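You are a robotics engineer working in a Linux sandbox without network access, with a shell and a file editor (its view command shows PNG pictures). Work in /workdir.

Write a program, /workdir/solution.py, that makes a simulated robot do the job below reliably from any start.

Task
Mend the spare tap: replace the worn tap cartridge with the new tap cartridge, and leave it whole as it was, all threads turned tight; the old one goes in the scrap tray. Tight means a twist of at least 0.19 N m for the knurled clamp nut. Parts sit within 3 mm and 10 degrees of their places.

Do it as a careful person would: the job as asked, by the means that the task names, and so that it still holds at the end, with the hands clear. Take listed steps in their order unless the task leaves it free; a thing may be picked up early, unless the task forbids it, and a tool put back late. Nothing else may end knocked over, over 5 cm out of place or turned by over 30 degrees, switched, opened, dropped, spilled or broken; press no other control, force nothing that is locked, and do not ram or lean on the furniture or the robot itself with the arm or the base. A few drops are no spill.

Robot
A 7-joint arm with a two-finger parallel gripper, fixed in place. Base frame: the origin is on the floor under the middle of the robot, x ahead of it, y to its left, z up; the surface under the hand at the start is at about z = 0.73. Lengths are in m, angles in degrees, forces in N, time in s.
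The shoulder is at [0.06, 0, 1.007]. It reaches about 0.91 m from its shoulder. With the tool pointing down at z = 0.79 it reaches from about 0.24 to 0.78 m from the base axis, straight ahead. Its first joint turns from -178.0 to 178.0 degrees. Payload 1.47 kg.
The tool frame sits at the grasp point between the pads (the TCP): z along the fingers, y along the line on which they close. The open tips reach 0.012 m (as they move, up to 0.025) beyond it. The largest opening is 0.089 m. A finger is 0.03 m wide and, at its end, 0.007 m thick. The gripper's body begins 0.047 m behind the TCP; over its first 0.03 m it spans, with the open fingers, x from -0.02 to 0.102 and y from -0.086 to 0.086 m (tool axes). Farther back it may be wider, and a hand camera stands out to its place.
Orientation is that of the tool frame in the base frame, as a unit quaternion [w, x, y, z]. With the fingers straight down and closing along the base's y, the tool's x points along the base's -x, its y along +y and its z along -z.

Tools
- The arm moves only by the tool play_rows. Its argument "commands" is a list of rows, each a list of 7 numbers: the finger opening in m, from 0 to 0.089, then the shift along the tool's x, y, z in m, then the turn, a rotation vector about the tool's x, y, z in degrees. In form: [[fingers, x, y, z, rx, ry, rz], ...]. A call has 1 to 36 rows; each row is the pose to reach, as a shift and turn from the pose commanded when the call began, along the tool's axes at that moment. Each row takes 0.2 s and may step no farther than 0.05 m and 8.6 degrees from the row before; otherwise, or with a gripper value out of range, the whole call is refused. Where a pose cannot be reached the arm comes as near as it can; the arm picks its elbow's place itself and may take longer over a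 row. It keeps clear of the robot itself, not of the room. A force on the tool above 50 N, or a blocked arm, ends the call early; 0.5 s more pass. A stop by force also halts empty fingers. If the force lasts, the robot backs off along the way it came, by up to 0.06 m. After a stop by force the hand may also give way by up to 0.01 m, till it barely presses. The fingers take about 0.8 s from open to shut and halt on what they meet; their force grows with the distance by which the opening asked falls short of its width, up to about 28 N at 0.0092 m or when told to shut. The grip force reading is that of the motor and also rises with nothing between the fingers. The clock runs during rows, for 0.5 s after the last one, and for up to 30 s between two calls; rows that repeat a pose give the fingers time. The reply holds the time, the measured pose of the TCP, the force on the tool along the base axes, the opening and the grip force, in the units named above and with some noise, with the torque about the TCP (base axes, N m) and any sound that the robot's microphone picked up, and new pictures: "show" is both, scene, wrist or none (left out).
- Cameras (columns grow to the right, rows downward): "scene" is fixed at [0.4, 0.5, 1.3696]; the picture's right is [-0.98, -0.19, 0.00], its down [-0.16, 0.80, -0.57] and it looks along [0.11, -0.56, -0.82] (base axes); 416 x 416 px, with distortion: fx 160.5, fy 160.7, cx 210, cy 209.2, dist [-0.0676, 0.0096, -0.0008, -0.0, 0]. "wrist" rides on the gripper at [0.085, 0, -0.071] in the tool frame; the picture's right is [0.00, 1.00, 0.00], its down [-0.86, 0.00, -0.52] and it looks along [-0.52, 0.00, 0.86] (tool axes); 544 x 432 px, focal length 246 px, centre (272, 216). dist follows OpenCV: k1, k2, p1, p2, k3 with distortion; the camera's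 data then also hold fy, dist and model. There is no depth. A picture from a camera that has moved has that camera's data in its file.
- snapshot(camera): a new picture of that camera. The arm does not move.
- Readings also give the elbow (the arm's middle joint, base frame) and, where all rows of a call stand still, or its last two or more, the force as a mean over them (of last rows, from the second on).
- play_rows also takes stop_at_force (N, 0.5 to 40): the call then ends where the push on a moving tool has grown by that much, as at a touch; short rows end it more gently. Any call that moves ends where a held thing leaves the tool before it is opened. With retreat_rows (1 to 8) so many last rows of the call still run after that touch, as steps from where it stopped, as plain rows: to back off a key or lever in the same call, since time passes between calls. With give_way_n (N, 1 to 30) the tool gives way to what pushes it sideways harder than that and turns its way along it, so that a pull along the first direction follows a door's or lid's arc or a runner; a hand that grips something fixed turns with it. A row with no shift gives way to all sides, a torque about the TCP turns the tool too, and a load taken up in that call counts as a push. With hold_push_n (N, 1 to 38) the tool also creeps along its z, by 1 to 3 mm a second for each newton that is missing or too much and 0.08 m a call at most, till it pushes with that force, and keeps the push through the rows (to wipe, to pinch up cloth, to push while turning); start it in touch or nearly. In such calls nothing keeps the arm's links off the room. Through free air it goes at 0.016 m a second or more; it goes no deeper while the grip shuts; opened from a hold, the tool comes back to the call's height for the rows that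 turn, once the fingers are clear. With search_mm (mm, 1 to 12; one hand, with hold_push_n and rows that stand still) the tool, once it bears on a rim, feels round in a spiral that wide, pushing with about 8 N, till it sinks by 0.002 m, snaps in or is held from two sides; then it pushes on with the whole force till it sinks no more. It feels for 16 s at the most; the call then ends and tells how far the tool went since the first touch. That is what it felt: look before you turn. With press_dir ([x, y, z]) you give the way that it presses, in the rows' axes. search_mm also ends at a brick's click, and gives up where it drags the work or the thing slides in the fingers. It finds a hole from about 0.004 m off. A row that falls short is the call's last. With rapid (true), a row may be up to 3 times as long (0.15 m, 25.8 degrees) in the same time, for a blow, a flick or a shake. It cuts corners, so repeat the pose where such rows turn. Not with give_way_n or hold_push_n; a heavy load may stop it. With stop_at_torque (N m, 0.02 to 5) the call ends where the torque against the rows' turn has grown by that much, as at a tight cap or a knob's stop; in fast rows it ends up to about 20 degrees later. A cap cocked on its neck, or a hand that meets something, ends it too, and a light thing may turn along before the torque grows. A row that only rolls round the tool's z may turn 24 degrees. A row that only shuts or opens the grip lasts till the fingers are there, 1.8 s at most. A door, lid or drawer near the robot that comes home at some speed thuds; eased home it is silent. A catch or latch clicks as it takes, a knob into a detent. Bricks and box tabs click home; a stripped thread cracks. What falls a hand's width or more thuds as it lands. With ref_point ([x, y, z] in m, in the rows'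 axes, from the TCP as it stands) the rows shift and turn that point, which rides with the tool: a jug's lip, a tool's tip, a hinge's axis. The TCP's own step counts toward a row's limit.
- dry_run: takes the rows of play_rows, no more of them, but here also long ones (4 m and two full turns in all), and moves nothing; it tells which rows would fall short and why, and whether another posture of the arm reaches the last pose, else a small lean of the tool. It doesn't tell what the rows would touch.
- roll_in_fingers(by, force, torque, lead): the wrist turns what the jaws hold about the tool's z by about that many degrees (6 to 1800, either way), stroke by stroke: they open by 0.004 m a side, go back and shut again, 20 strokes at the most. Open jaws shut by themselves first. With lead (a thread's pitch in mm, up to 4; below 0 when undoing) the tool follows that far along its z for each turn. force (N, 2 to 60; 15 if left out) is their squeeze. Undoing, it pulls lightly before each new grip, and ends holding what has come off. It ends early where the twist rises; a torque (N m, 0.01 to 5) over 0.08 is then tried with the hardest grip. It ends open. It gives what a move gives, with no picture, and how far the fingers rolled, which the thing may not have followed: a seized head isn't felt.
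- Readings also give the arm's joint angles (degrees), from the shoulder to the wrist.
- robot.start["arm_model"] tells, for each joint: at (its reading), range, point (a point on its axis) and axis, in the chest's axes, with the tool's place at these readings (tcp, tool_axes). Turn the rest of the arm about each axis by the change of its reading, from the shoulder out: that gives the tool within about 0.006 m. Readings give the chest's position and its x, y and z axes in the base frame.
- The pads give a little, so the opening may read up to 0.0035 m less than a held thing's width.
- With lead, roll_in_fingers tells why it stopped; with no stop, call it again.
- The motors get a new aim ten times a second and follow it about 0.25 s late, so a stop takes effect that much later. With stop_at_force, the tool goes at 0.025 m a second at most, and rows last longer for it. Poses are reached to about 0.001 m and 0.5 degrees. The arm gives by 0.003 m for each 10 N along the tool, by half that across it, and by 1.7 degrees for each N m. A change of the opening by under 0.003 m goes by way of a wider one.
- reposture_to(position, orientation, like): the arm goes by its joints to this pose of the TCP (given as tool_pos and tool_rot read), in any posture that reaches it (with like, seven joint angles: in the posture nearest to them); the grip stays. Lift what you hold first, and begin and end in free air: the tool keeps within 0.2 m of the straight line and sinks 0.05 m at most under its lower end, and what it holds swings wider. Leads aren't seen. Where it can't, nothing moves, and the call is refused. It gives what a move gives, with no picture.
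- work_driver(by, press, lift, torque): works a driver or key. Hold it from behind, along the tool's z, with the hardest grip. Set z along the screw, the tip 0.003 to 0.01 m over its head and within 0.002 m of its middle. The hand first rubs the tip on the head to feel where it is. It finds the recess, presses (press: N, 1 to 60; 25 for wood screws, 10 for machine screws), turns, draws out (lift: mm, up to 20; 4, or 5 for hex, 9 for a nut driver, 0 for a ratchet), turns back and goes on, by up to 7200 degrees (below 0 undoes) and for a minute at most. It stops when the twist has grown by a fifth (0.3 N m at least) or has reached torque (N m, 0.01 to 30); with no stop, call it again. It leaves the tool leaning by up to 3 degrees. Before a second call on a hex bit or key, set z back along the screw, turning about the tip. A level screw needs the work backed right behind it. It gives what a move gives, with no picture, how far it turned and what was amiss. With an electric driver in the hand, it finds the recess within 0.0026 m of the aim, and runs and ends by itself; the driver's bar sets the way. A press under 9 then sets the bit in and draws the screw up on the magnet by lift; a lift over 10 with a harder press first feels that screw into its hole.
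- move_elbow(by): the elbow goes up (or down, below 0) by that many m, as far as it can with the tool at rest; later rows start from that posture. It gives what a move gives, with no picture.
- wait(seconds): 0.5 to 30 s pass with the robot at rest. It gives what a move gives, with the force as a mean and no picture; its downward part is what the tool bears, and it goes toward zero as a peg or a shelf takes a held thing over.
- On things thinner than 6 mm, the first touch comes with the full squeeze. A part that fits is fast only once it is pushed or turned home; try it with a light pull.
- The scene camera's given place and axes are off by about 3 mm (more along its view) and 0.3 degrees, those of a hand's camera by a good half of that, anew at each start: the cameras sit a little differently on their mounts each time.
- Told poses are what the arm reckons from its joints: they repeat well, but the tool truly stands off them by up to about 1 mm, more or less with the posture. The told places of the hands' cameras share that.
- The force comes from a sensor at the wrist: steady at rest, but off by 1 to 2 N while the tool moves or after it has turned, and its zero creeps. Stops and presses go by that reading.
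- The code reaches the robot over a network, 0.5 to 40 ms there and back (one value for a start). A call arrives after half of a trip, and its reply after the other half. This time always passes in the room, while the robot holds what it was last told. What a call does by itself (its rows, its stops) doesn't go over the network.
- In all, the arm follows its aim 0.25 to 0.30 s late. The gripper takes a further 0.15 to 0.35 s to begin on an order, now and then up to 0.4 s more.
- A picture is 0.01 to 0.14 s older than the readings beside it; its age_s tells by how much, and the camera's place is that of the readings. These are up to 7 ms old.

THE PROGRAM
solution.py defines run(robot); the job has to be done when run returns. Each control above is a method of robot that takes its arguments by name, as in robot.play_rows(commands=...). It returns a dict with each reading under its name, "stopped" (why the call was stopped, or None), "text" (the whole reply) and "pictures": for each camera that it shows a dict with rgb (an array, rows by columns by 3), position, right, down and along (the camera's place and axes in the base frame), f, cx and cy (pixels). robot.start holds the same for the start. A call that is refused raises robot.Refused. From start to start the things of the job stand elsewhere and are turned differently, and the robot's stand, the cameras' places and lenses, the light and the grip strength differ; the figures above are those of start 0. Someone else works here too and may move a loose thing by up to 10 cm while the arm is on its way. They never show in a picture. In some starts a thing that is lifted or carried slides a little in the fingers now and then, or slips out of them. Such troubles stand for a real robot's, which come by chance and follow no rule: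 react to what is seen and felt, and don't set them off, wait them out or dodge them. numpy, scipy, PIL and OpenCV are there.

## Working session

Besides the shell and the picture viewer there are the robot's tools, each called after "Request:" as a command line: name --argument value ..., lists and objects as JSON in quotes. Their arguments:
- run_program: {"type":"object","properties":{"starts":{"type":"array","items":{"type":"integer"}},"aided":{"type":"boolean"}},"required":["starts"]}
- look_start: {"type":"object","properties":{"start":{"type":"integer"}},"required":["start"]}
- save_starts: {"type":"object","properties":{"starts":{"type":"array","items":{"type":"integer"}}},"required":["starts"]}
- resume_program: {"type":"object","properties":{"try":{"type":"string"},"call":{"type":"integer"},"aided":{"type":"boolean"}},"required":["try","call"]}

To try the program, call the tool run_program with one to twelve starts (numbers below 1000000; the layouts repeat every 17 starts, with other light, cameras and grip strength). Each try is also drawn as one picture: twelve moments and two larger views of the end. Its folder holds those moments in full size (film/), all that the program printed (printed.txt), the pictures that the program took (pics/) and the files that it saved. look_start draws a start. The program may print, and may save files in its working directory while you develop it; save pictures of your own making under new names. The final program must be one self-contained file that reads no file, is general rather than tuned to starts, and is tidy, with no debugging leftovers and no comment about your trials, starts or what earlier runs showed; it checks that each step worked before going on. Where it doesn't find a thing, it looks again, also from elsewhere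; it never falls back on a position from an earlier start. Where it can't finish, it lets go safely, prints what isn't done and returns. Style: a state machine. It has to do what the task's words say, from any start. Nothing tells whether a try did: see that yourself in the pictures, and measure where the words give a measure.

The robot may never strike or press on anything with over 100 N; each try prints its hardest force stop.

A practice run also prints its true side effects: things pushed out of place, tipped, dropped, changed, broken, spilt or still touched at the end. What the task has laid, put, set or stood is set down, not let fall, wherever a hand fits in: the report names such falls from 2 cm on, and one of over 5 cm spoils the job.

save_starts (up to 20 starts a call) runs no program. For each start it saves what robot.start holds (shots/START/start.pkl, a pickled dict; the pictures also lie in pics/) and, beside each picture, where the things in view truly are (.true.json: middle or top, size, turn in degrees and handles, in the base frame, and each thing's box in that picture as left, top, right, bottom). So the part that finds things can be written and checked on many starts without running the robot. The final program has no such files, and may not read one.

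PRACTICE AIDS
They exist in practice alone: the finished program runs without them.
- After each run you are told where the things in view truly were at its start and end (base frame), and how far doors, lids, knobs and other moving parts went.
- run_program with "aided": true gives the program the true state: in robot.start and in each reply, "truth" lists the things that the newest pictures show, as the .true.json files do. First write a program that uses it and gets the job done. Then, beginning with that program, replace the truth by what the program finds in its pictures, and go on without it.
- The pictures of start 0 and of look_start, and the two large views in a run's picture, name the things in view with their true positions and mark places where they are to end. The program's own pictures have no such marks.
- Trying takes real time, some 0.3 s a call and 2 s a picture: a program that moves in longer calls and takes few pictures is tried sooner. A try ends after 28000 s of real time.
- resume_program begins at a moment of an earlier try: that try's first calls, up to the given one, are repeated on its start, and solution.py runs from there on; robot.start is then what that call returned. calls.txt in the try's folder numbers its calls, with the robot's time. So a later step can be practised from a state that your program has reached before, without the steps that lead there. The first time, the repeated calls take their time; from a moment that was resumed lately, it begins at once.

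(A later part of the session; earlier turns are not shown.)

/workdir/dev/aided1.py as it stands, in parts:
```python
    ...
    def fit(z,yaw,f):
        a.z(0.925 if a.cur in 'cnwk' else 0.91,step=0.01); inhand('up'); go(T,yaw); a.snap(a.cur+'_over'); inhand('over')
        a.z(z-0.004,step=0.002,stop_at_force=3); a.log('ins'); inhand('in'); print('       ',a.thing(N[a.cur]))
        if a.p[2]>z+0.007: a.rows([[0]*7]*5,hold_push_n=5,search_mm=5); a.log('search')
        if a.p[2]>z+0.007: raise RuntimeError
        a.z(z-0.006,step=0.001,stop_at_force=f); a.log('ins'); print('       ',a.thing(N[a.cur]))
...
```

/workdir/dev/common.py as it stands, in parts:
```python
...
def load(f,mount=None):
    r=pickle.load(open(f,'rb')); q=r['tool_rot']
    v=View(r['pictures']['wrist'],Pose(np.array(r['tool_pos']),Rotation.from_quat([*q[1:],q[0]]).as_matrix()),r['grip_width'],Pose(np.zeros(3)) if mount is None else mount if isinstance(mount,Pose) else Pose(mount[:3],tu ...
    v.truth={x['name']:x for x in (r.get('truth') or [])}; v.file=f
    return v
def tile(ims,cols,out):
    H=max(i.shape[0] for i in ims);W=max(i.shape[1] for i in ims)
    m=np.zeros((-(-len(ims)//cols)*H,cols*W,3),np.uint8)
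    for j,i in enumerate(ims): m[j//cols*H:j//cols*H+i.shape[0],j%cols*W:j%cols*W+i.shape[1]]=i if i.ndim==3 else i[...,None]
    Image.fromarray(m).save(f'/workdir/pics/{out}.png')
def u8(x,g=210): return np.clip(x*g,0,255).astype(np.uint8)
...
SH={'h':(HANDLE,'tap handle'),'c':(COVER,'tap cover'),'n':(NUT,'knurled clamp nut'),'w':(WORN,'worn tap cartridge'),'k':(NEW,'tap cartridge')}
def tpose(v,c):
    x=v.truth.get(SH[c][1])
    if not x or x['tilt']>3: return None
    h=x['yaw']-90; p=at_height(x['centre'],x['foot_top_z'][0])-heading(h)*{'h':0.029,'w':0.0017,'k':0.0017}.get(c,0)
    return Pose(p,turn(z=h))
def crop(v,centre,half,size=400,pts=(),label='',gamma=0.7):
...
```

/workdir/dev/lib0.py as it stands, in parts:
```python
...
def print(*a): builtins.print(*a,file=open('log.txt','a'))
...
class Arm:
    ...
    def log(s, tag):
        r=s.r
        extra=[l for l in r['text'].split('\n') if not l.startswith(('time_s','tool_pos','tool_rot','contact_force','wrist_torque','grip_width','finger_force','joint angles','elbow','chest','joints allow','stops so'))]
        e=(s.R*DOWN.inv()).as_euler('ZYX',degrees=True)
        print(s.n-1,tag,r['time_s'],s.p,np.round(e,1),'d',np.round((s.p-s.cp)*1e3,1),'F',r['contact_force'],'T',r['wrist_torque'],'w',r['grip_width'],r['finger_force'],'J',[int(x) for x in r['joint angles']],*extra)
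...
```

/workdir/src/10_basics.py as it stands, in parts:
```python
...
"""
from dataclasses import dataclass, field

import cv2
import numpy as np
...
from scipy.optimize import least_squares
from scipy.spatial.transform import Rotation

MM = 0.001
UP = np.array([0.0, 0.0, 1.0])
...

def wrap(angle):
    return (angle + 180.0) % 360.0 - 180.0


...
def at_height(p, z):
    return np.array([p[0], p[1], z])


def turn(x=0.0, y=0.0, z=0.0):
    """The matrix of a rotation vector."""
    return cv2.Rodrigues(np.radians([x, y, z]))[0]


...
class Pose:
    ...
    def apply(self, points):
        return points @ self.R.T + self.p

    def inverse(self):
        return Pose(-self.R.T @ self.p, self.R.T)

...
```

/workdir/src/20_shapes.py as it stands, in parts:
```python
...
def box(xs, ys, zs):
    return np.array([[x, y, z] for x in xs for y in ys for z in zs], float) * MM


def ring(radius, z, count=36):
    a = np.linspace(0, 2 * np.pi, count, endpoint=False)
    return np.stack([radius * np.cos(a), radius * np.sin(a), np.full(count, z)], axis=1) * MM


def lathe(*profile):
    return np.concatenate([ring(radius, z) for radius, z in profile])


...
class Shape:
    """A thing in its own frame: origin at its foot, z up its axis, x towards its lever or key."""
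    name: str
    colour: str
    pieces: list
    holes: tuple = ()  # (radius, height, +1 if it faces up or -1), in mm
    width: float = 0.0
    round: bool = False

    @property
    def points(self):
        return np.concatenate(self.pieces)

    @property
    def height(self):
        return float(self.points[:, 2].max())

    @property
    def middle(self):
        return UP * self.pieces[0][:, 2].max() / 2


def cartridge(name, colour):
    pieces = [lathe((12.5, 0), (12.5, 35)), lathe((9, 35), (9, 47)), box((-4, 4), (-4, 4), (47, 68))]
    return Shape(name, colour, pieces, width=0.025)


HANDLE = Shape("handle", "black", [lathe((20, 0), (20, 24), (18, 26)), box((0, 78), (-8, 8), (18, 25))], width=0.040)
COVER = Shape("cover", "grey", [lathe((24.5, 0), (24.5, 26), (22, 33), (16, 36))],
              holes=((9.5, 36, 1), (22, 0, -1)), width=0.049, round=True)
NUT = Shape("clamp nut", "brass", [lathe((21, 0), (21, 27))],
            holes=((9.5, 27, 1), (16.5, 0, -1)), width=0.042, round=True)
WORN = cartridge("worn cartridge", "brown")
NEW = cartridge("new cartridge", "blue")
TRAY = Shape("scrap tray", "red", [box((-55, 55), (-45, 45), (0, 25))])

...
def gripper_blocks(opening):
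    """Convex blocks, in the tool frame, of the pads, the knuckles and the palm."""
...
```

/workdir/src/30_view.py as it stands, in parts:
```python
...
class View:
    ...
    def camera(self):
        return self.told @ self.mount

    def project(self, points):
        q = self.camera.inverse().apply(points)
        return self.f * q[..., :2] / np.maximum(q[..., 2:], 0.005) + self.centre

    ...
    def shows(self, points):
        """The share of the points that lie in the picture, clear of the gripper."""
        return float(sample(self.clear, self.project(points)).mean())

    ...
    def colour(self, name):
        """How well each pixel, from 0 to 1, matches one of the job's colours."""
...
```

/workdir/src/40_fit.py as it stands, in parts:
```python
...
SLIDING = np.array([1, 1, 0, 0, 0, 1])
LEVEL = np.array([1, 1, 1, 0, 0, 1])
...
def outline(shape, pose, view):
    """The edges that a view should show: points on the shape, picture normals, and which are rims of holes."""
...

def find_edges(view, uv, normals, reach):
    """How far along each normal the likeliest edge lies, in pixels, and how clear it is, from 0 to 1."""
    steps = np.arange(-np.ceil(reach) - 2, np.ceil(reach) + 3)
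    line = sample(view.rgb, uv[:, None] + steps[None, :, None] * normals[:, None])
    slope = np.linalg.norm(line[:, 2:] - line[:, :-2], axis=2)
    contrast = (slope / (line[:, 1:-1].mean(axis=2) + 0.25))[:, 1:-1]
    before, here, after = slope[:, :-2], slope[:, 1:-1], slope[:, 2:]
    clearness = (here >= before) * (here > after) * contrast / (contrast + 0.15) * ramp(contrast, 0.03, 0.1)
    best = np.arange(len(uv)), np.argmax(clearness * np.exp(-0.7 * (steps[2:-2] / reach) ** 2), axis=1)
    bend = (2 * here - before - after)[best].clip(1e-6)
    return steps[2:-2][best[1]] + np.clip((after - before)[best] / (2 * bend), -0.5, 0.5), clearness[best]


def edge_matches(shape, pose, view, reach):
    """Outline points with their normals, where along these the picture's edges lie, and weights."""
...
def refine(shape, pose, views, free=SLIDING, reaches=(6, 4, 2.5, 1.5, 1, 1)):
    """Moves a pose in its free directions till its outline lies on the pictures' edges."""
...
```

```bash
cd /workdir && python - <<'EOF'
s=open('src/20_shapes.py').read()
s=s.replace("[lathe((12.5, 0), (12.5, 35)), lathe((9, 35), (9, 47)), box((-4, 4), (-4, 4), (47, 68))]","[lathe((12.3, 0), (12.3, 35.5)), lathe((8.7, 35.5), (8.7, 46)), box((-3.9, 3.9), (-3.9, 3.9), (46, 67.7))]")
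s=s.replace('''"black", [lathe((20, 0), (20, 24), (18, 26)), box((0, 78), (-8, 8), (18, 25))], width''','''"black", [lathe((19.6, 0), (19.8, 23.6), (18, 26)), box((0, 77.4), (-7.6, 7.6), (19, 23.8))],
               width''')
s=s.replace("lathe((24.5, 0), (24.5, 26), (22, 33), (16, 36))","lathe((24.3, 0), (24.5, 28), (22.5, 33), (15, 36))").replace("(9.5, 36, 1)","(9.9, 35.8, 1)")
s=s.replace("lathe((21, 0), (21, 27))","lathe((20.8, 0), (20.9, 26.2), (20, 27))").replace("(9.5, 27, 1)","(9.4, 27, 1)")
open('src/20_shapes.py','w').write(s)
EOF
ls runs/011_start*/drop* runs/011_start*/fail* runs/00[5-8]*/*.pkl | tr '\n' ' '
cat > dev/t1.py <<'EOF'
exec(open('/workdir/dev/common.py').read())
ims=[]
C={'red':(255,0,0),'blue':(0,80,255),'brass':(255,255,0),'brown':(160,90,20),'black':(255,0,255),'grey':(0,200,0)}
for f in ['011_start0/c_grip45','011_start2/map2','011_start6/n_over','011_start13/c_park','011_start10/map3','011_start6/n_above','011_start15/map2','011_start7/map2']:
    v=load(f'runs/{f}.pkl'); im=u8(v.rgb**0.8)
    o=sum(v.colour(n)[...,None]*np.array(c) for n,c in C.items())
    ims+=[cv2.resize(i,None,fx=.75,fy=.75,interpolation=cv2.INTER_AREA) for i in (im,u8(o,1))]
tile(ims,4,'a')
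EOF
python dev/t1.py
```

```text
runs/005_start1/c_above.pkl runs/005_start1/c_grip.pkl runs/005_start1/c_held.pkl runs/005_start1/c_open.pkl runs/005_start1/c_park.pkl runs/005_start1/c_rel.pkl runs/005_start1/h0.pkl runs/005_start1/h180.pkl runs/005_start1/h90.pkl runs/005_start1/h_grip.pkl runs/005_start1/h_held.pkl runs/005_start1/h_open.pkl runs/005_start1/h_park.pkl runs/005_start1/h_rel.pkl runs/005_start1/h_set.pkl runs/005_start1/n_above.pkl runs/005_start1/top.pkl runs/006_start1/n_grip.pkl runs/006_start1/n_open.pkl runs/006_start1/n_r1.pkl runs/007_start1/n_held.pkl runs/007_start1/n_park.pkl runs/007_start1/n_r0.pkl runs/007_start1/n_r1.pkl runs/007_start1/n_rel.pkl runs/007_start1/w_above.pkl runs/007_start1/w_grip.pkl runs/007_start1/w_held.pkl runs/007_start1/w_open.pkl runs/008_start1/new_above.pkl runs/008_start1/new_grip.pkl runs/008_start1/new_held.pkl runs/008_start1/new_in.pkl runs/008_start1/seat.pkl runs/011_start10/drop_n0.pkl runs/011_start10/drop_n1.pkl runs/011_start10/drop_n2.pkl runs/011_start10/drop_n3.pkl runs/011_start10/fail.pkl runs/011_start10/fail2.pkl runs/011_start15/drop_n0.pkl runs/011_start15/drop_n1.pkl runs/011_start15/drop_n2.pkl runs/011_start15/drop_n3.pkl runs/011_start15/fail.pkl runs/011_start15/fail2.pkl runs/011_start2/drop_n0.pkl runs/011_start2/drop_n1.pkl runs/011_start2/drop_n2.pkl runs/011_start2/drop_n3.pkl runs/011_start2/fail.pkl runs/011_start2/fail2.pkl 
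```

View /workdir/pics/a.png

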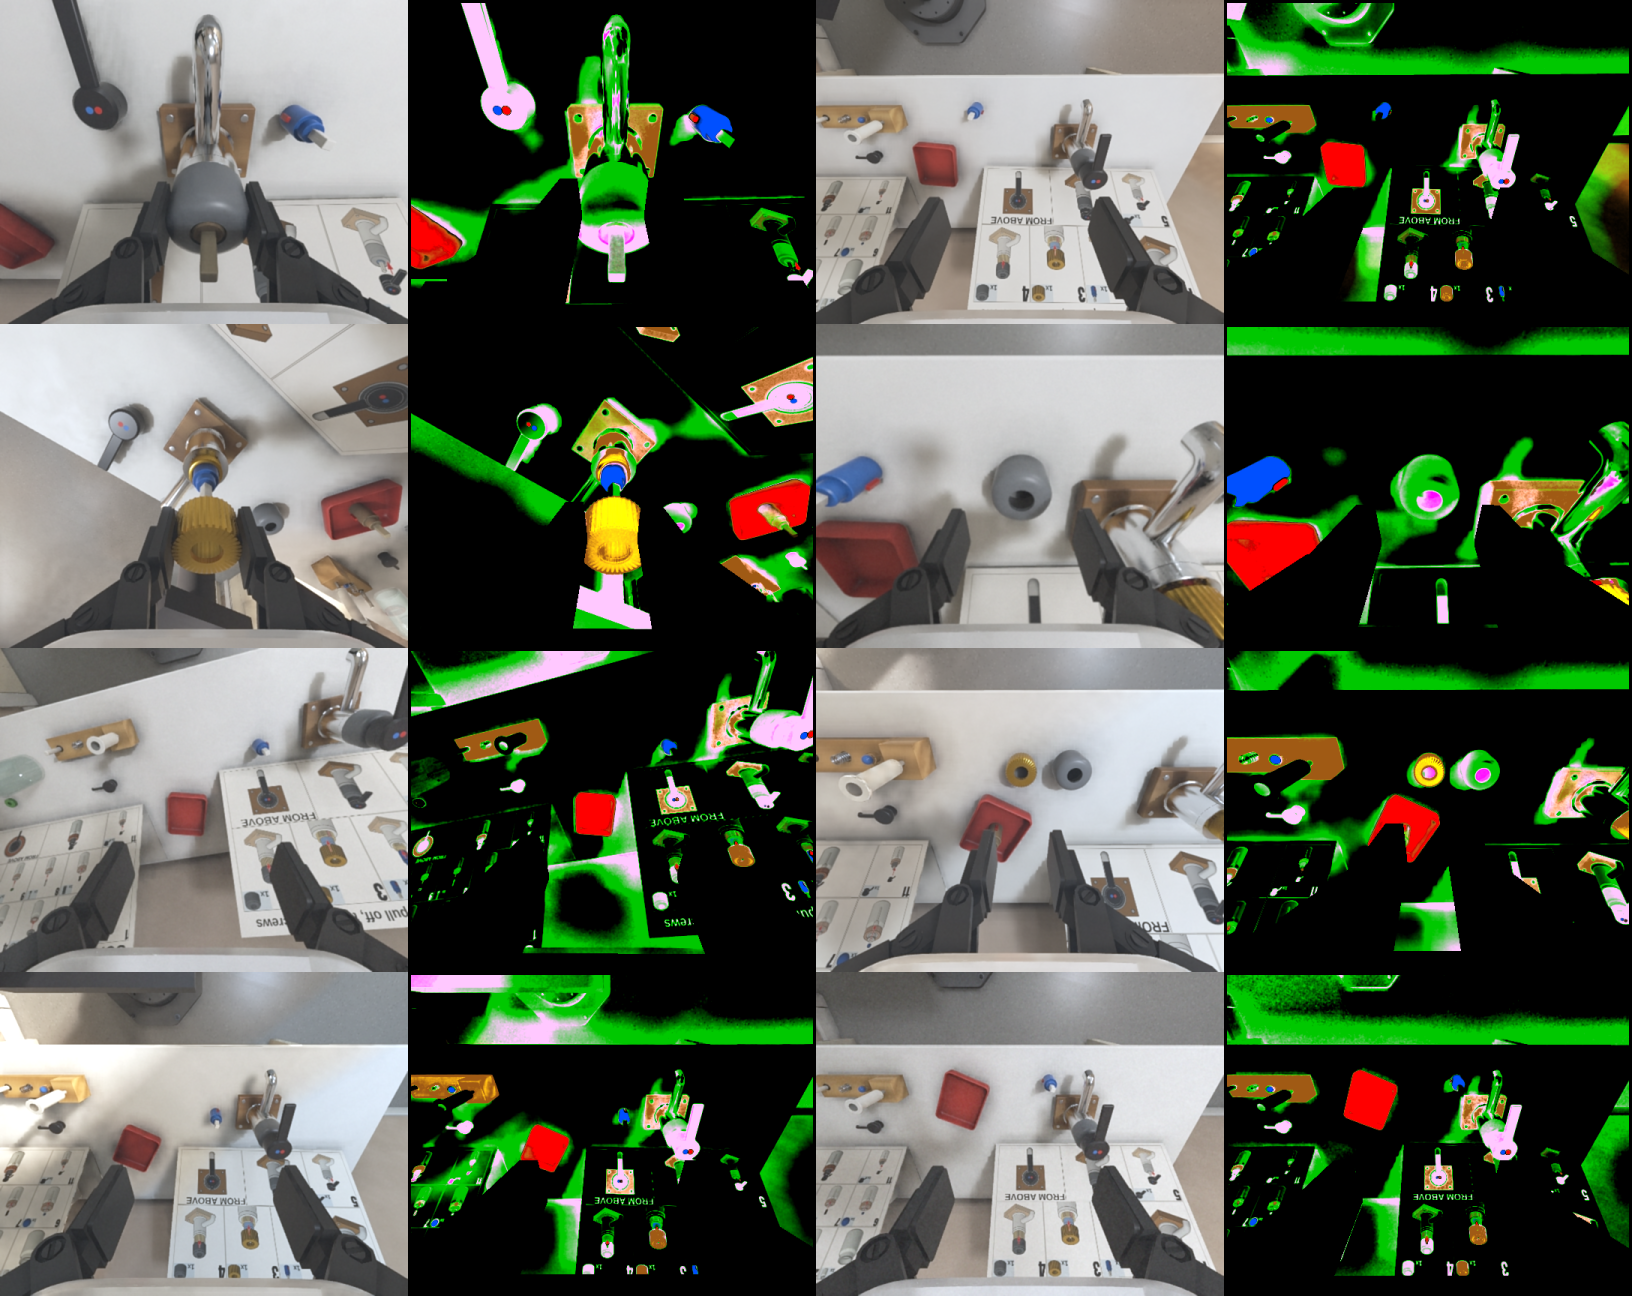

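```bash
cd /workdir && cat > dev/t1.py <<'EOF'
exec(open('/workdir/dev/common.py').read())
M=pickle.load(open('dev/mounts.pkl','rb'))
import collections
A=collections.defaultdict(list)
for d in M:
    for f in sorted(glob.glob(d+'/*.pkl')):
        try: v=load(f,M[d])
        except KeyError: continue
        light = v.rgb.mean(axis=2)
        around = cv2.blur(cv2.dilate(cv2.blur(light, (9, 9)), np.ones((61, 61))), (41, 41))
        L=np.log(v.rgb+0.05); F=np.dstack([L[...,0]-L[...,1],L[...,1]-L[...,2],light,light/around.clip(.5,1.1),light/around.clip(.8,1.1)])
        for c in 'hcnwk':
            P=tpose(v,c); S=SH[c][0]
            if P is None or (P.p[2]>0.76 and c!='h') or v.shows(P.apply(S.pieces[0]))<0.98 or v.camera.inverse().apply(P.p)[2]<0.05: continue
            m=np.zeros(light.shape,np.uint8); cv2.fillConvexPoly(m,cv2.convexHull(np.round(v.project(P.apply(S.middle+0.85*(S.pieces[0]-S.middle)))).astype(np.int32)),1)
            A[c].append(np.percentile(F[m>0],[25,50,75],axis=0))
for c in A:
    a=np.array(A[c]); print(c,len(a))
    for j,n in enumerate(('r-g','g-b','light','l/.5','l/.8')): print('   ',n,np.round([np.percentile(a[:,0,j],5),*np.percentile(a[:,1,j],[5,25,50,75,95]),np.percentile(a[:,2,j],95)],2))
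EOF
python dev/t1.py
```

```text
h 125
    r-g [-0.03 -0.03 -0.    0.01  0.02  0.03  0.05]
    g-b [-0.06 -0.06 -0.03 -0.02 -0.01  0.    0.02]
    light [0.22 0.23 0.24 0.26 0.3  0.67 0.77]
    l/.5 [0.22 0.24 0.25 0.26 0.3  0.62 0.71]
    l/.8 [0.22 0.24 0.25 0.26 0.3  0.62 0.71]
k 124
    r-g [-0.45 -0.37 -0.32 -0.25 -0.19 -0.14 -0.03]
    g-b [-0.54 -0.5  -0.46 -0.4  -0.35 -0.28 -0.11]
    light [0.29 0.34 0.39 0.44 0.49 0.57 0.68]
    l/.5 [0.28 0.33 0.39 0.44 0.48 0.53 0.64]
    l/.8 [0.28 0.33 0.39 0.44 0.48 0.53 0.64]
c 31
    r-g [-0.07 -0.06 -0.03 -0.02 -0.02 -0.01 -0.01]
    g-b [-0.09 -0.07 -0.05 -0.04 -0.03 -0.02 -0.01]
    light [0.3  0.38 0.46 0.48 0.5  0.51 0.62]
    l/.5 [0.28 0.35 0.44 0.49 0.53 0.55 0.61]
    l/.8 [0.28 0.35 0.44 0.49 0.53 0.55 0.61]
n 17
    r-g [0.14 0.21 0.23 0.25 0.26 0.28 0.3 ]
    g-b [0.23 0.55 0.61 0.65 0.68 0.73 0.78]
    light [0.3  0.31 0.37 0.39 0.39 0.45 0.57]
    l/.5 [0.33 0.37 0.38 0.38 0.42 0.43 0.58]
    l/.8 [0.33 0.37 0.38 0.38 0.42 0.43 0.53]
w 26
    r-g [0.12 0.14 0.16 0.18 0.2  0.21 0.24]
    g-b [0.04 0.08 0.15 0.17 0.19 0.47 0.66]
    light [0.19 0.21 0.32 0.34 0.4  0.42 0.49]
    l/.5 [0.28 0.33 0.36 0.4  0.46 0.63 0.68]
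    l/.8 [0.23 0.26 0.35 0.4  0.42 0.52 0.59]
```

```bash
cd /workdir && cat > src/30_view.py <<'EOF'
# ---------------------------------------------------------------- the hand camera

def sample(image, uv):
    """Bilinear values of an image at points of shape (..., 2); 0 outside it."""
    flat = uv.reshape(-1, 2)
    grid = np.zeros((len(flat) // 256 + 1, 256, 2), np.float32)
    grid.reshape(-1, 2)[:len(flat)] = flat
    values = cv2.remap(image, grid, None, cv2.INTER_LINEAR)
    return values.reshape(-1, *image.shape[2:])[:len(flat)].reshape(uv.shape[:-1] + image.shape[2:])


class View:
    """A picture of the hand camera, scaled so that the bench is about white."""

    def __init__(self, picture, tool, opening, mount):
        self.tool = tool
        axes = np.array([picture["right"], picture["down"], picture["along"]], float)
        self.told = Pose(np.array(picture["position"], float), axes.T)
        self.camera = self.told @ mount
        self.f = float(picture["f"])
        self.centre = np.array([picture["cx"], picture["cy"]], float) - 0.5
        raw = cv2.GaussianBlur(picture["rgb"].astype(np.float32), (0, 0), 0.7)
        self.clear = self.unhidden(raw.shape[:2], opening)
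        pixels = raw[::3, ::3][self.clear[::3, ::3] > 0]
        light = pixels.min(axis=1)
        low, high = np.percentile(light, [65, 90])
        self.rgb = raw / np.median(pixels[(light >= low) & (light <= high)], axis=0).clip(1)
        self.colours = {}

    def unhidden(self, size, opening):
        """1 where the gripper is not in the way."""
        clear = np.ones(size, np.uint8)
        for block in gripper_blocks(opening):
            uv = self.project(self.tool.apply(block))
            cv2.fillConvexPoly(clear, cv2.convexHull(np.round(uv).astype(np.int32)), 0)
        return cv2.erode(clear, np.ones((9, 9), np.uint8), borderValue=0).astype(np.float32)

    def scale(self, points):
        """Pixels for each metre at these points."""
        return self.f / np.maximum((points - self.camera.p) @ self.camera.R[:, 2], 0.005)

    def project(self, points):
        return (points - self.camera.p) @ self.camera.R[:, :2] * self.scale(points)[..., None] + self.centre

    def shows(self, points):
        """The share of the points that lie in the picture, clear of the gripper."""
        return float(sample(self.clear, self.project(points)).mean())

    def on_level(self, uv, z):
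        """Where the rays through these pixels meet the height z."""
        xy = (np.asarray(uv, float) - self.centre) / self.f
        ray = xy @ self.camera.R[:, :2].T + self.camera.R[:, 2]
        return self.camera.p + ray * ((z - self.camera.p[2]) / np.minimum(ray[..., 2], -1e-3))[..., None]

    def colour(self, name):
        """How well each pixel, from 0 to 1, matches one of the job's colours."""
        if name not in self.colours:
            r, g, b = np.moveaxis(np.log(self.rgb + 0.05), -1, 0)
            light = self.rgb.mean(axis=2)
            around = cv2.blur(cv2.dilate(cv2.blur(light, (9, 9)), np.ones((61, 61))), (41, 41))
            light = light / around.clip(0.8, 1.1)
            plain = ramp(np.maximum(abs(r - g), abs(g - b)), 0.2, 0.1)
            tests = {
                "red": lambda: ramp(r - g, 0.35, 0.6) * ramp(g - b, 0.45, 0.25),
                "blue": lambda: ramp(b - r, 0.2, 0.42),
                "brass": lambda: ramp(g - b, 0.3, 0.55) * ramp(r - g, 0.55, 0.4),
                "brown": lambda: (ramp(r - b, 0.12, 0.25) * ramp(r - g, 0.4, 0.27) * ramp(g - b, 0.6, 0.35)
                                  * ramp(light, 0.85, 0.65)),
                "black": lambda: plain * ramp(light, 0.48, 0.33),
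                "grey": lambda: plain * ramp(r - b, 0.14, 0.0) * ramp(light, 0.75, 0.6) * ramp(light, 0.15, 0.32),
                "white": lambda: ramp(abs(r - b), 0.35, 0.2) * ramp(light, 0.55, 0.8),
            }
            self.colours[name] = (tests[name]() * self.clear).astype(np.float32)
        return self.colours[name]

    def dot_pairs(self):
        """Pixel places (red, blue) of neighbouring dots, as on top of the handle."""
        r, g, b = np.moveaxis(self.rgb, -1, 0)
        dots = []
        for excess in (r - np.maximum(g, b), b - r):
            strong = (excess / (self.rgb.mean(axis=2) + 0.1) > 0.28) & (self.clear > 0)
            count, labels, stats, _ = cv2.connectedComponentsWithStats(strong.astype(np.uint8))
            dots.append([])
            for i in range(1, count):
                x, y, w, h, area = stats[i]
                if 5 <= area <= 700 and area > 0.45 * w * h:
                    weight = excess[y:y + h, x:x + w] * (labels[y:y + h, x:x + w] == i)
                    row, column = ndimage.center_of_mass(ramp(weight / weight.max(), 0.3, 0.7))
                    dots[-1].append((np.array([x + column, y + row]), max(w, h)))
        return [np.array([red, blue]) for red, a in dots[0] for blue, b in dots[1]
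                if np.linalg.norm(red - blue) < a + b + 2 and 0.4 < a / b < 2.5]
EOF
python - <<'EOF'
s=open('/workdir/src/10_basics.py').read()
s=s.replace('''def wrap(angle):''','''def ramp(x, zero, one):
    return np.clip((x - zero) / (one - zero), 0, 1)


def wrap(angle):''').replace("from dataclasses import dataclass, field\n","from dataclasses import dataclass, field\nfrom functools import cached_property, lru_cache\n").replace("from scipy.spatial.transform","from scipy.spatial import ConvexHull, cKDTree\nfrom scipy.spatial.transform")
open('/workdir/src/10_basics.py','w').write(s)
s=open('/workdir/src/20_shapes.py').read()
s=s.replace("@property","@cached_property").replace('''        return UP * self.pieces[0][:, 2].max() / 2
''','''        return UP * self.pieces[0][:, 2].max() / 2

    @cached_property
    def filling(self):
        """Points inside the pieces that have the thing's colour."""
        return np.concatenate([piece.mean(axis=0) * (1 - share) + share * piece[::len(piece) // 14 + 1]
                               for piece in self.pieces[:2] for share in (0.45, 0.8)])
''')
s=s.replace("    round: bool = False\n","    round: bool = False\n    rests: tuple = ()  # turns about x and y, other than none, in which it can lie\n")
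s=s.replace("width=0.025)","width=0.025, rests=((0, 90),))").replace("width=0.040)","width=0.040, rests=((0, 180), (90, 0), (-90, 0)))").replace("round=True)","round=True, rests=((0, 90), (0, 180)))").replace("(0, 25))])","(0, 25))], width=0.1)")
open('/workdir/src/20_shapes.py','w').write(s)
EOF
cat >> src/40_fit.py <<'EOF'


def showing(shape, pose, views, count=4):
    """The views that show a thing best."""
    body = pose.apply(shape.filling)
    views = [view for view in views if view.shows(body) > 0.7]
    return sorted(views, key=lambda view: np.linalg.norm(view.camera.p - pose.p))[:count]


def agreement(shape, pose, views):
    """How well edges and colour bear a pose out, from 0 to about 0.8."""
    scores = []
    for view in showing(shape, pose, views):
        body = pose.apply(shape.filling)
        _, _, offsets, clearness, pixels = edge_matches(shape, pose, view, 1.5 * MM)
        edges = (clearness * np.exp(-(1.7 * offsets / pixels) ** 2)).sum() / max(len(offsets), 10)
        fill = sample(view.colour(shape.colour), view.project(body)).mean() / view.shows(body)
        scores.append(edges * (0.25 + 0.75 * ramp(fill, 0.1, 0.7)))
    return float(np.mean(scores)) if scores else 0.0


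def likely_places(shape, views, grid, count):
    """The points of a grid at which the views agree on a patch of the thing's colour and size."""
    total, seen = np.zeros(len(grid)), np.zeros(len(grid))
    circle = ring(shape.width / MM, 0, 8)[:, :2]
    for view in views:
        uv, around = view.project(grid), view.scale(grid)[:, None, None] * circle
        core, inner, outer = (sample(view.colour(shape.colour), uv[:, None] + k * around).mean(axis=1)
                              for k in (0.2, 0.4, 0.9))
        total += (core + inner) / 2 - 0.8 * outer
        seen += sample(view.clear, uv)
    strength, places = total / (seen + 0.5), []
    while len(places) < count and strength.max() > 0.08:
        places.append(grid[strength.argmax()])
        strength[np.linalg.norm(grid - places[-1], axis=1) < 0.6 * shape.width] = 0
    return places


def resting(shape, R, middle, floor=None):
    """A pose with the thing's middle at, or with a floor over, a point."""
    p = middle - R @ shape.middle
    return Pose(p if floor is None else at_height(p, floor - (shape.points @ R[2]).min()), R)


def attitudes(shape, fallen):
    """Turns in which a thing may stand or, if it has fallen, lie."""
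    for x, y in ((0, 0),) + (shape.rests if fallen else ()):
        for yaw in range(0, 360, 360 if shape.round and y != 90 else 24):
            yield turn(z=yaw) @ turn(x=x, y=y)


def best_fit(shape, views, starts, free):
    """(agreement, pose) of the best fit from these first guesses."""
    fits = []
    for pose in starts:
        near = showing(shape, pose, views, 3)
        if near:
            pose = refine(shape, pose, near, free, (9, 6, 4, 2.5))
            fits.append((agreement(shape, pose, near), pose, showing(shape, pose, views) or near))
    fits.sort(key=lambda fit: -fit[0])
    poses = [refine(shape, pose, near, free) for _, pose, near in fits[:4]]
    return max(((agreement(shape, pose, views), pose) for pose in poses), key=lambda fit: fit[0], default=(0.0, None))


def level_grid(middle, radius, heights, step=0.006):
    ticks = np.arange(-radius, radius + step / 2, step)
    grid = np.stack(np.meshgrid(middle[0] + ticks, middle[1] + ticks, heights), axis=-1).reshape(-1, 3)
    return grid[np.linalg.norm(grid[:, :2] - middle[:2], axis=1) <= radius]
EOF
cat > dev/t1.py <<'EOF'
exec(open('/workdir/dev/common.py').read())
M=pickle.load(open('dev/mounts.pkl','rb'))
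for d in list(M)[:8]:
    vs=[load(f'{d}/sv{i}.pkl') for i in range(4)]
    tr={}
    for v in vs: tr.update(v.truth)
    for v in vs: v.truth=tr
    t=time.time()
    for S,z,P,free,step in ((HANDLE,0.873,tpose(v,'h'),LEVEL,0.008),(NEW,0.748,tpose(v,'k'),SLIDING,0.006),(TRAY,0.742,Pose(at_height(tr['scrap tray']['centre'],.73),turn(z=tr['scrap tray']['yaw']+90)),SLIDING,0.01)):
        out=[]
        for p in likely_places(S,vs,level_grid(np.array([0.3,0.2]),0.55,[z],step),3):
            s,Q=best_fit(S,vs,[resting(S,R,p) for R in attitudes(S,False)],free)
            if Q: out.append(f'{s:.2f} {np.round((Q.p-P.p)*1e3)} {wrap(Q.yaw-P.yaw):.0f}')
        print(d[-7:],S.name[:5],' | '.join(out))
    print(round(time.time()-t))
EOF
python dev/t1.py
```

```text
_start0 handl 0.59 [-2.  1. -1.] -0 | 0.23 [ 174. -183.    1.] 89
_start0 new c 0.54 [-2.  0.  0.] 176 | 0.54 [-2.  0.  0.] -14 | 0.09 [ 305. -579.    0.] 178
_start0 scrap 0.37 [ 1.  2. -0.] -180 | 0.10 [61. 10. -0.] -27 | 0.03 [-201. -405.   -0.] -2
4
start10 handl 0.44 [ 1. -2. -4.] -175
start10 new c 0.50 [ 0. -2.  0.] -6 | 0.07 [18. -2.  0.] -80 | 0.06 [ -70. -331.    0.] -52
start10 scrap 0.40 [ 1. -3. -0.] 180 | 0.10 [71.  9. -0.] -175 | 0.05 [-66.  -9.  -0.] 36
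4Traceback (most recent call last):
  File "/workdir/dev/t1.py", line 9, in <module>
    for S,z,P,free,step in ((HANDLE,0.873,tpose(v,'h'),LEVEL,0.008),(NEW,0.748,tpose(v,'k'),SLIDING,0.006),(TRAY,0.742,Pose(at_height(tr['scrap tray']['centre'],.73),turn(z=tr['scrap tray']['yaw']+90)),SLIDING,0.01)):
                                                                                                                                      ~~^^^^^^^^^^^^^^
KeyError: 'scrap tray'
```

```bash
cd /workdir && cat >> dev/common.py <<'EOF'
def overlay(S,P,v,size=300,label='',k=0.9):
    X,N,I=outline(S,P,v); a=v.project(P.apply(S.points))
    return crop(v,P.apply((S.points.max(0)+S.points.min(0))/2),np.ptp(a,axis=0).max()*k,size,[(v.project(P.apply(X)),(0,255,0))],label)
def alltruth(d,names):
    tr={}
    for n in names: tr.update({x['name']:x for x in pickle.load(open(f'{d}/{n}.pkl','rb')).get('truth') or []})
    return tr
EOF
cat > dev/t1.py <<'EOF'
exec(open('/workdir/dev/common.py').read())
M=pickle.load(open('dev/mounts.pkl','rb')); ims=[]
for d in list(M)[:8]:
    vs=[load(f'{d}/sv{i}.pkl') for i in range(4)]
    tr=alltruth(d,['sv2','map1','map2','map3'])
    for v in vs: v.truth=tr
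    t=time.time()
    for S,z,P,free,step in ((HANDLE,0.873,tpose(v,'h'),LEVEL,0.008),(NEW,0.748,tpose(v,'k'),SLIDING,0.006),(TRAY,0.742,Pose(at_height(tr['scrap tray']['centre'],.73),turn(z=tr['scrap tray']['yaw']+90)),SLIDING,0.01)):
        out=[]
        for p in likely_places(S,vs,level_grid(np.array([0.3,0.2]),0.55,[z],step),3):
            s,Q=best_fit(S,vs,[resting(S,R,p) for R in attitudes(S,False)],free)
            if Q:
                if not out and S is not NEW: ims+=[overlay(S,Q,w,200,d[-7:]) for w in showing(S,Q,vs)[:2]]
                out.append(f'{s:.2f} {np.round((Q.p-P.p)*1e3)} {wrap(Q.yaw-P.yaw):.0f}')
        print(d[-7:],S.name[:5],' | '.join(out))
tile(ims,8,'a')
EOF
python dev/t1.py
```

```text
_start0 handl 0.59 [-2.  1. -1.] -0 | 0.23 [ 174. -183.    1.] 89
_start0 new c 0.54 [-2.  0.  0.] 176 | 0.54 [-2.  0.  0.] -14 | 0.09 [ 305. -579.    0.] 178
_start0 scrap 0.37 [ 1.  2. -0.] -180 | 0.10 [61. 10. -0.] -27 | 0.03 [-201. -405.   -0.] -2
start10 handl 0.44 [ 1. -2. -4.] -175
start10 new c 0.50 [ 0. -2.  0.] -6 | 0.07 [18. -2.  0.] -80 | 0.06 [ -70. -331.    0.] -52
start10 scrap 0.40 [ 1. -3. -0.] 180 | 0.10 [71.  9. -0.] -175 | 0.05 [-66.  -9.  -0.] 36
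start13 handl 0.62 [  6.   6. -14.] -1 | 0.52 [-33. -26.   5.] -158
start13 new c 0.57 [0. 0. 0.] -83 | 0.12 [ 7. -4.  0.] 36 | 0.19 [-10.   8.   0.] 45
start13 scrap 0.38 [ 2. -3. -0.] -0 | 0.08 [43. 13. -0.] 44 | 0.11 [-69.  -1.  -0.] -175
start15 handl 0.58 [-2. -1.  2.] -0 | 0.26 [ -2. -13. -21.] 14 | 0.15 [  26. -681.   -3.] -83
start15 new c 0.58 [-2. -1.  0.] 84 | 0.11 [ 257. -448.    0.] 166 | 0.11 [12. -3.  0.] -166
start15 scrap 0.44 [-1.  0. -0.] -1 | 0.05 [45. -2. -0.] 34 | 0.05 [-67.  28.  -0.] 9
_start2 handl 0.69 [ 5. -0. -3.] -0
_start2 new c 0.57 [ 4. -1.  0.] -48 | 0.16 [-8.  9.  0.] 142 | 0.06 [-154. -193.    0.] 118
_start2 scrap 0.48 [ 4. -3. -0.] -180 | 0.10 [-35.  47.  -0.] 180 | 0.11 [ 43. -53.  -0.] 0
_start5 handl 0.57 [-2. -5.  1.] -1
_start5 new c 0.53 [-2. -2.  0.] -6 | 0.07 [517.  11.   0.] 117 | 0.08 [ 214. -204.    0.] 89
_start5 scrap 0.42 [-2. -1. -0.] 0 | 0.11 [37. 26. -0.] 180 | 0.03 [ 206. -378.   -0.] 23
_start6 handl 0.71 [ 5.  7. -9.] -1 | 0.00 [98. 34.  2.] -104
_start6 new c 0.54 [1. 2. 0.] 15 | 0.54 [1. 2. 0.] 15 | 0.14 [-8. 11.  0.] 13
_start6 scrap 0.39 [ 0. -1. -0.] -180 | 0.10 [ 47. -25.  -0.] -180 | 0.07 [-51.   1.  -0.] -127
_start7 handl 0.66 [-1.  2. -1.] -0
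_start7 new c 0.65 [-1.  2.  0.] 22 | 0.32 [-10.   2.   0.] -161 | 0.21 [10.  3.  0.] 106
_start7 scrap 0.49 [ 1.  1. -0.] 0 | 0.11 [ 49. -21.  -0.] -2 | 0.04 [ -20. -470.   -0.] 159
```

View /workdir/pics/a.png

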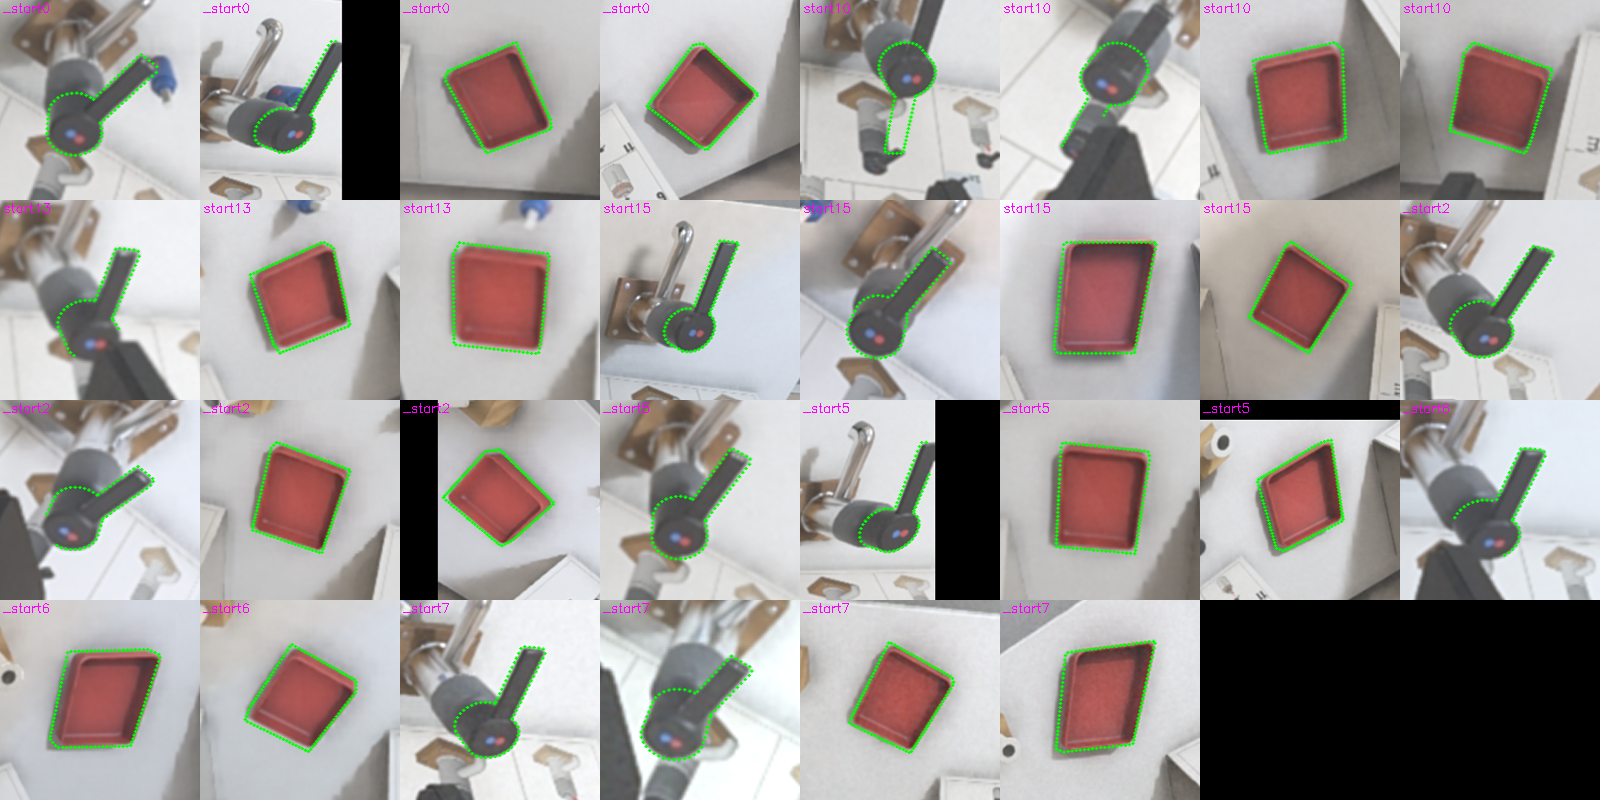

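```bash
cd /workdir && python - <<'EOF'
s=open('/workdir/src/40_fit.py').read()
a=s.index("def find_edges"); b=s.index("def showing")
s=s[:a]+'''class Edges:
    """The edges that a view shows along the normals of a shape's outline, within some reach of it."""

    def __init__(self, shape, pose, view, reach):
        points, normals, inner = outline(shape, pose, view)
        world, middle = pose.apply(points), pose.apply(shape.middle)
        uv = view.project(world)
        by_shift = ((view.project(world[:, None] + MM * np.eye(3)) - uv[:, None]) * normals[:, None]).sum(axis=2)
        self.flow = np.hstack([by_shift, np.radians(np.cross((world - middle) / MM, by_shift))])
        self.reach = float(np.clip(reach * view.scale(middle), 2, 50))
        steps = np.arange(-np.ceil(self.reach) - 2, np.ceil(self.reach) + 3)
        lines = uv[:, None] + steps[None, :, None] * normals[:, None]
        rgb, tint = sample(view.rgb, lines), sample(view.colour(shape.colour), lines)
        slope = np.linalg.norm(rgb[:, 2:] - rgb[:, :-2], axis=2)
        before, here, after = slope[:, :-2], slope[:, 1:-1], slope[:, 2:]
        contrast = here / (rgb[:, 2:-2].mean(axis=2) + 0.25)
        colour_ends = np.where(inner[:, None], 1, tint[:, :-4] - tint[:, 4:])
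        self.clearness = ((here >= before) * (here > after) * contrast / (contrast + 0.1) * ramp(contrast, 0.03, 0.1)
                          * (0.6 + 0.4 * colour_ends))
        self.offsets = steps[2:-2] + np.clip((after - before) / (4 * here - 2 * (before + after)).clip(1e-6), -0.5, 0.5)

    def nearest(self):
        """For each outline point: how many pixels off its likeliest edge lies, and how clear that is."""
        best = np.argmax(self.clearness * np.exp(-0.7 * (self.offsets / self.reach) ** 2), axis=1)
        return self.offsets[np.arange(len(best)), best], self.clearness[np.arange(len(best)), best]

    def votes(self, moves):
        """How much edge the outline would meet after each of these moves."""
        spread = ndimage.maximum_filter1d(self.clearness, 2 * int(self.reach / 10) + 1, axis=1)
        spread = np.pad(ndimage.gaussian_filter1d(spread, max(0.6, self.reach / 15), axis=1), ((0, 0), (1, 1)))
        at = np.clip(np.rint(self.flow @ moves.T) + spread.shape[1] // 2, 0, spread.shape[1] - 1).astype(int)
        return np.take_along_axis(spread, at, axis=1).sum(axis=0)


def moved(shape, pose, move):
    """A pose after a shift (mm) and a turn about the thing's middle."""
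    middle, R = pose.apply(shape.middle), turn(*move[3:])
    return Pose(middle + move[:3] * MM + R @ (pose.p - middle), R @ pose.R)


def align(shape, pose, views, shift, yaw):
    """The level move of a pose, within a shift (mm) and a yaw, that meets most edges."""
    shifts, yaws = np.linspace(-shift, shift, 11), np.linspace(-yaw, yaw, 7)
    moves = np.stack(np.meshgrid(shifts, shifts, 0, 0, 0, yaws), axis=-1).reshape(-1, 6)
    votes = sum(Edges(shape, pose, view, 1.5 * shift * MM).votes(moves) for view in views)
    return moved(shape, pose, moves[np.argmax(votes - 0.01 * abs(moves).sum(axis=1))])


def refine(shape, pose, views, free=SLIDING, reaches=(4, 2.5, 1.5, 1, 1)):
    """Moves a pose in its free directions till its outline lies on the pictures' edges."""
    for reach in reaches:
        edges = [Edges(shape, pose, view, reach * MM) for view in views]
        flow = np.concatenate([e.flow for e in edges]) * free
        wanted, trust = np.concatenate([e.nearest() for e in edges], axis=1)
        spread = np.concatenate([np.full(len(e.flow), e.reach / 4) for e in edges])
        weight = trust
        for _ in range(4):
            move = np.linalg.solve(flow.T @ (weight[:, None] * flow) + 0.05 * np.eye(6), flow.T @ (weight * wanted))
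            weight = trust / (1 + ((flow @ move - wanted) / spread) ** 2)
        pose = moved(shape, pose, move)
    return pose


'''+s[b:]
s=s.replace('''        _, _, offsets, clearness, pixels = edge_matches(shape, pose, view, 1.5 * MM)
        edges = (clearness * np.exp(-(1.7 * offsets / pixels) ** 2)).sum() / max(len(offsets), 10)
''','''        edges = Edges(shape, pose, view, 1.5 * MM)
        offsets, clearness = edges.nearest()
        met = (clearness * np.exp(-(1.7 * offsets / edges.reach) ** 2)).sum() / max(len(offsets), 10)
''').replace("scores.append(edges * (0.25 + 0.75 * ramp(fill, 0.1, 0.7)))","scores.append(met * (0.4 + 0.6 * ramp(fill, 0.1, 0.7)))")
s=s.replace('''            pose = refine(shape, pose, near, free, (9, 6, 4, 2.5))
''','''            pose = align(shape, align(shape, pose, near, 15, 12), near, 6, 8)
            pose = refine(shape, pose, near, free, (3,))
''')
open('/workdir/src/40_fit.py','w').write(s)
s=open('/workdir/src/20_shapes.py').read()
s=s.replace("[box((-55, 55), (-45, 45), (0, 25))], width","[np.r_[box((-51, 51), (-41, 41), [0]), box((-54.5, 54.5), (-44.5, 44.5), [25])]],\n             width")
open('/workdir/src/20_shapes.py','w').write(s)
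EOF
time python dev/t1.py
```

```text
_start0 handl 0.59 [-2.  1. -1.] -0 | 0.21 [ 175. -182.    1.] -152
_start0 new c 0.49 [-2.  0.  0.] 166 | 0.49 [-2.  0.  0.] -5 | 0.11 [ 305. -579.    0.] 10
_start0 scrap 0.66 [-2.  1. -0.] -0 | 0.13 [58. 32. -0.] 179 | 0.07 [-226. -430.   -0.] 152
start10 handl 0.65 [ 1. -2. -5.] -1
start10 new c 0.49 [ 0. -2.  0.] 3 | 0.48 [ 0. -2.  0.] 84 | 0.07 [ -70. -332.    0.] -137
start10 scrap 0.56 [-3. -3. -0.] -0 | 0.16 [ 31. -14.  -0.] 178 | 0.12 [-42.  10.  -0.] 178
start13 handl 0.29 [-4. -2.  0.] 60 | 0.44 [-31. -24.   2.] -158
start13 new c 0.55 [0. 0. 0.] -4 | 0.55 [0. 0. 0.] 176 | 0.55 [0. 0. 0.] 85
start13 scrap 0.64 [-2. -1. -0.] 180 | 0.25 [22. -2. -0.] -0 | 0.14 [-56.   2.  -0.] 1
start15 handl 0.58 [-2. -1.  2.] -0 | 0.58 [-2. -1.  2.] -0 | 0.14 [  26. -682.   -2.] -152
start15 new c 0.53 [-2. -1.  0.] -166 | 0.11 [ 270. -451.    0.] -45 | 0.54 [-2. -1.  0.] -98
start15 scrap 0.61 [-3.  1. -0.] -1 | 0.21 [ 30. -18.  -0.] 179 | 0.16 [-42.  24.  -0.] -1
_start2 handl 0.70 [ 5. -0. -3.] -0
_start2 new c 0.57 [ 4. -1.  0.] 13 | 0.57 [ 4. -1.  0.] -37 | 0.09 [-157. -194.    0.] 14
_start2 scrap 0.66 [ 3. -1. -0.] -179 | 0.25 [-12.  19.  -0.] 179 | 0.12 [ 35. -41.  -0.] 1
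_start5 handl 0.57 [-2. -5.  1.] -1
_start5 new c 0.52 [-2. -2.  0.] 178 | 0.09 [513.  17.   0.] 154 | 0.08 [ 195. -210.    0.] 163
_start5 scrap 0.64 [-5. -2. -0.] -180 | 0.15 [35. 24. -0.] -0 | 0.04 [ 207. -382.   -0.] 79
_start6 handl 0.71 [ 5.  7. -8.] -1 | 0.00 [110.  37.   2.] -114
_start6 new c 0.51 [2. 2. 0.] 95 | 0.51 [2. 2. 0.] -75 | 0.50 [2. 2. 0.] 102
_start6 scrap 0.59 [-3.  2. -0.] 1 | 0.18 [ 34. -18.  -0.] 1 | 0.20 [-39.  21.  -0.] -179
_start7 handl 0.67 [-1.  2. -1.] -0
_start7 new c 0.61 [-1.  2.  0.] 101 | 0.60 [-1.  2.  0.] -87 | 0.61 [-1.  2.  0.] -169
_start7 scrap 0.60 [-1.  3. -0.] 0 | 0.19 [ 38. -15.  -0.] 180 | 0.08 [  -7. -485.   -0.] 165
real	0m34.790s
user	0m34.130s
sys	0m0.452s
```

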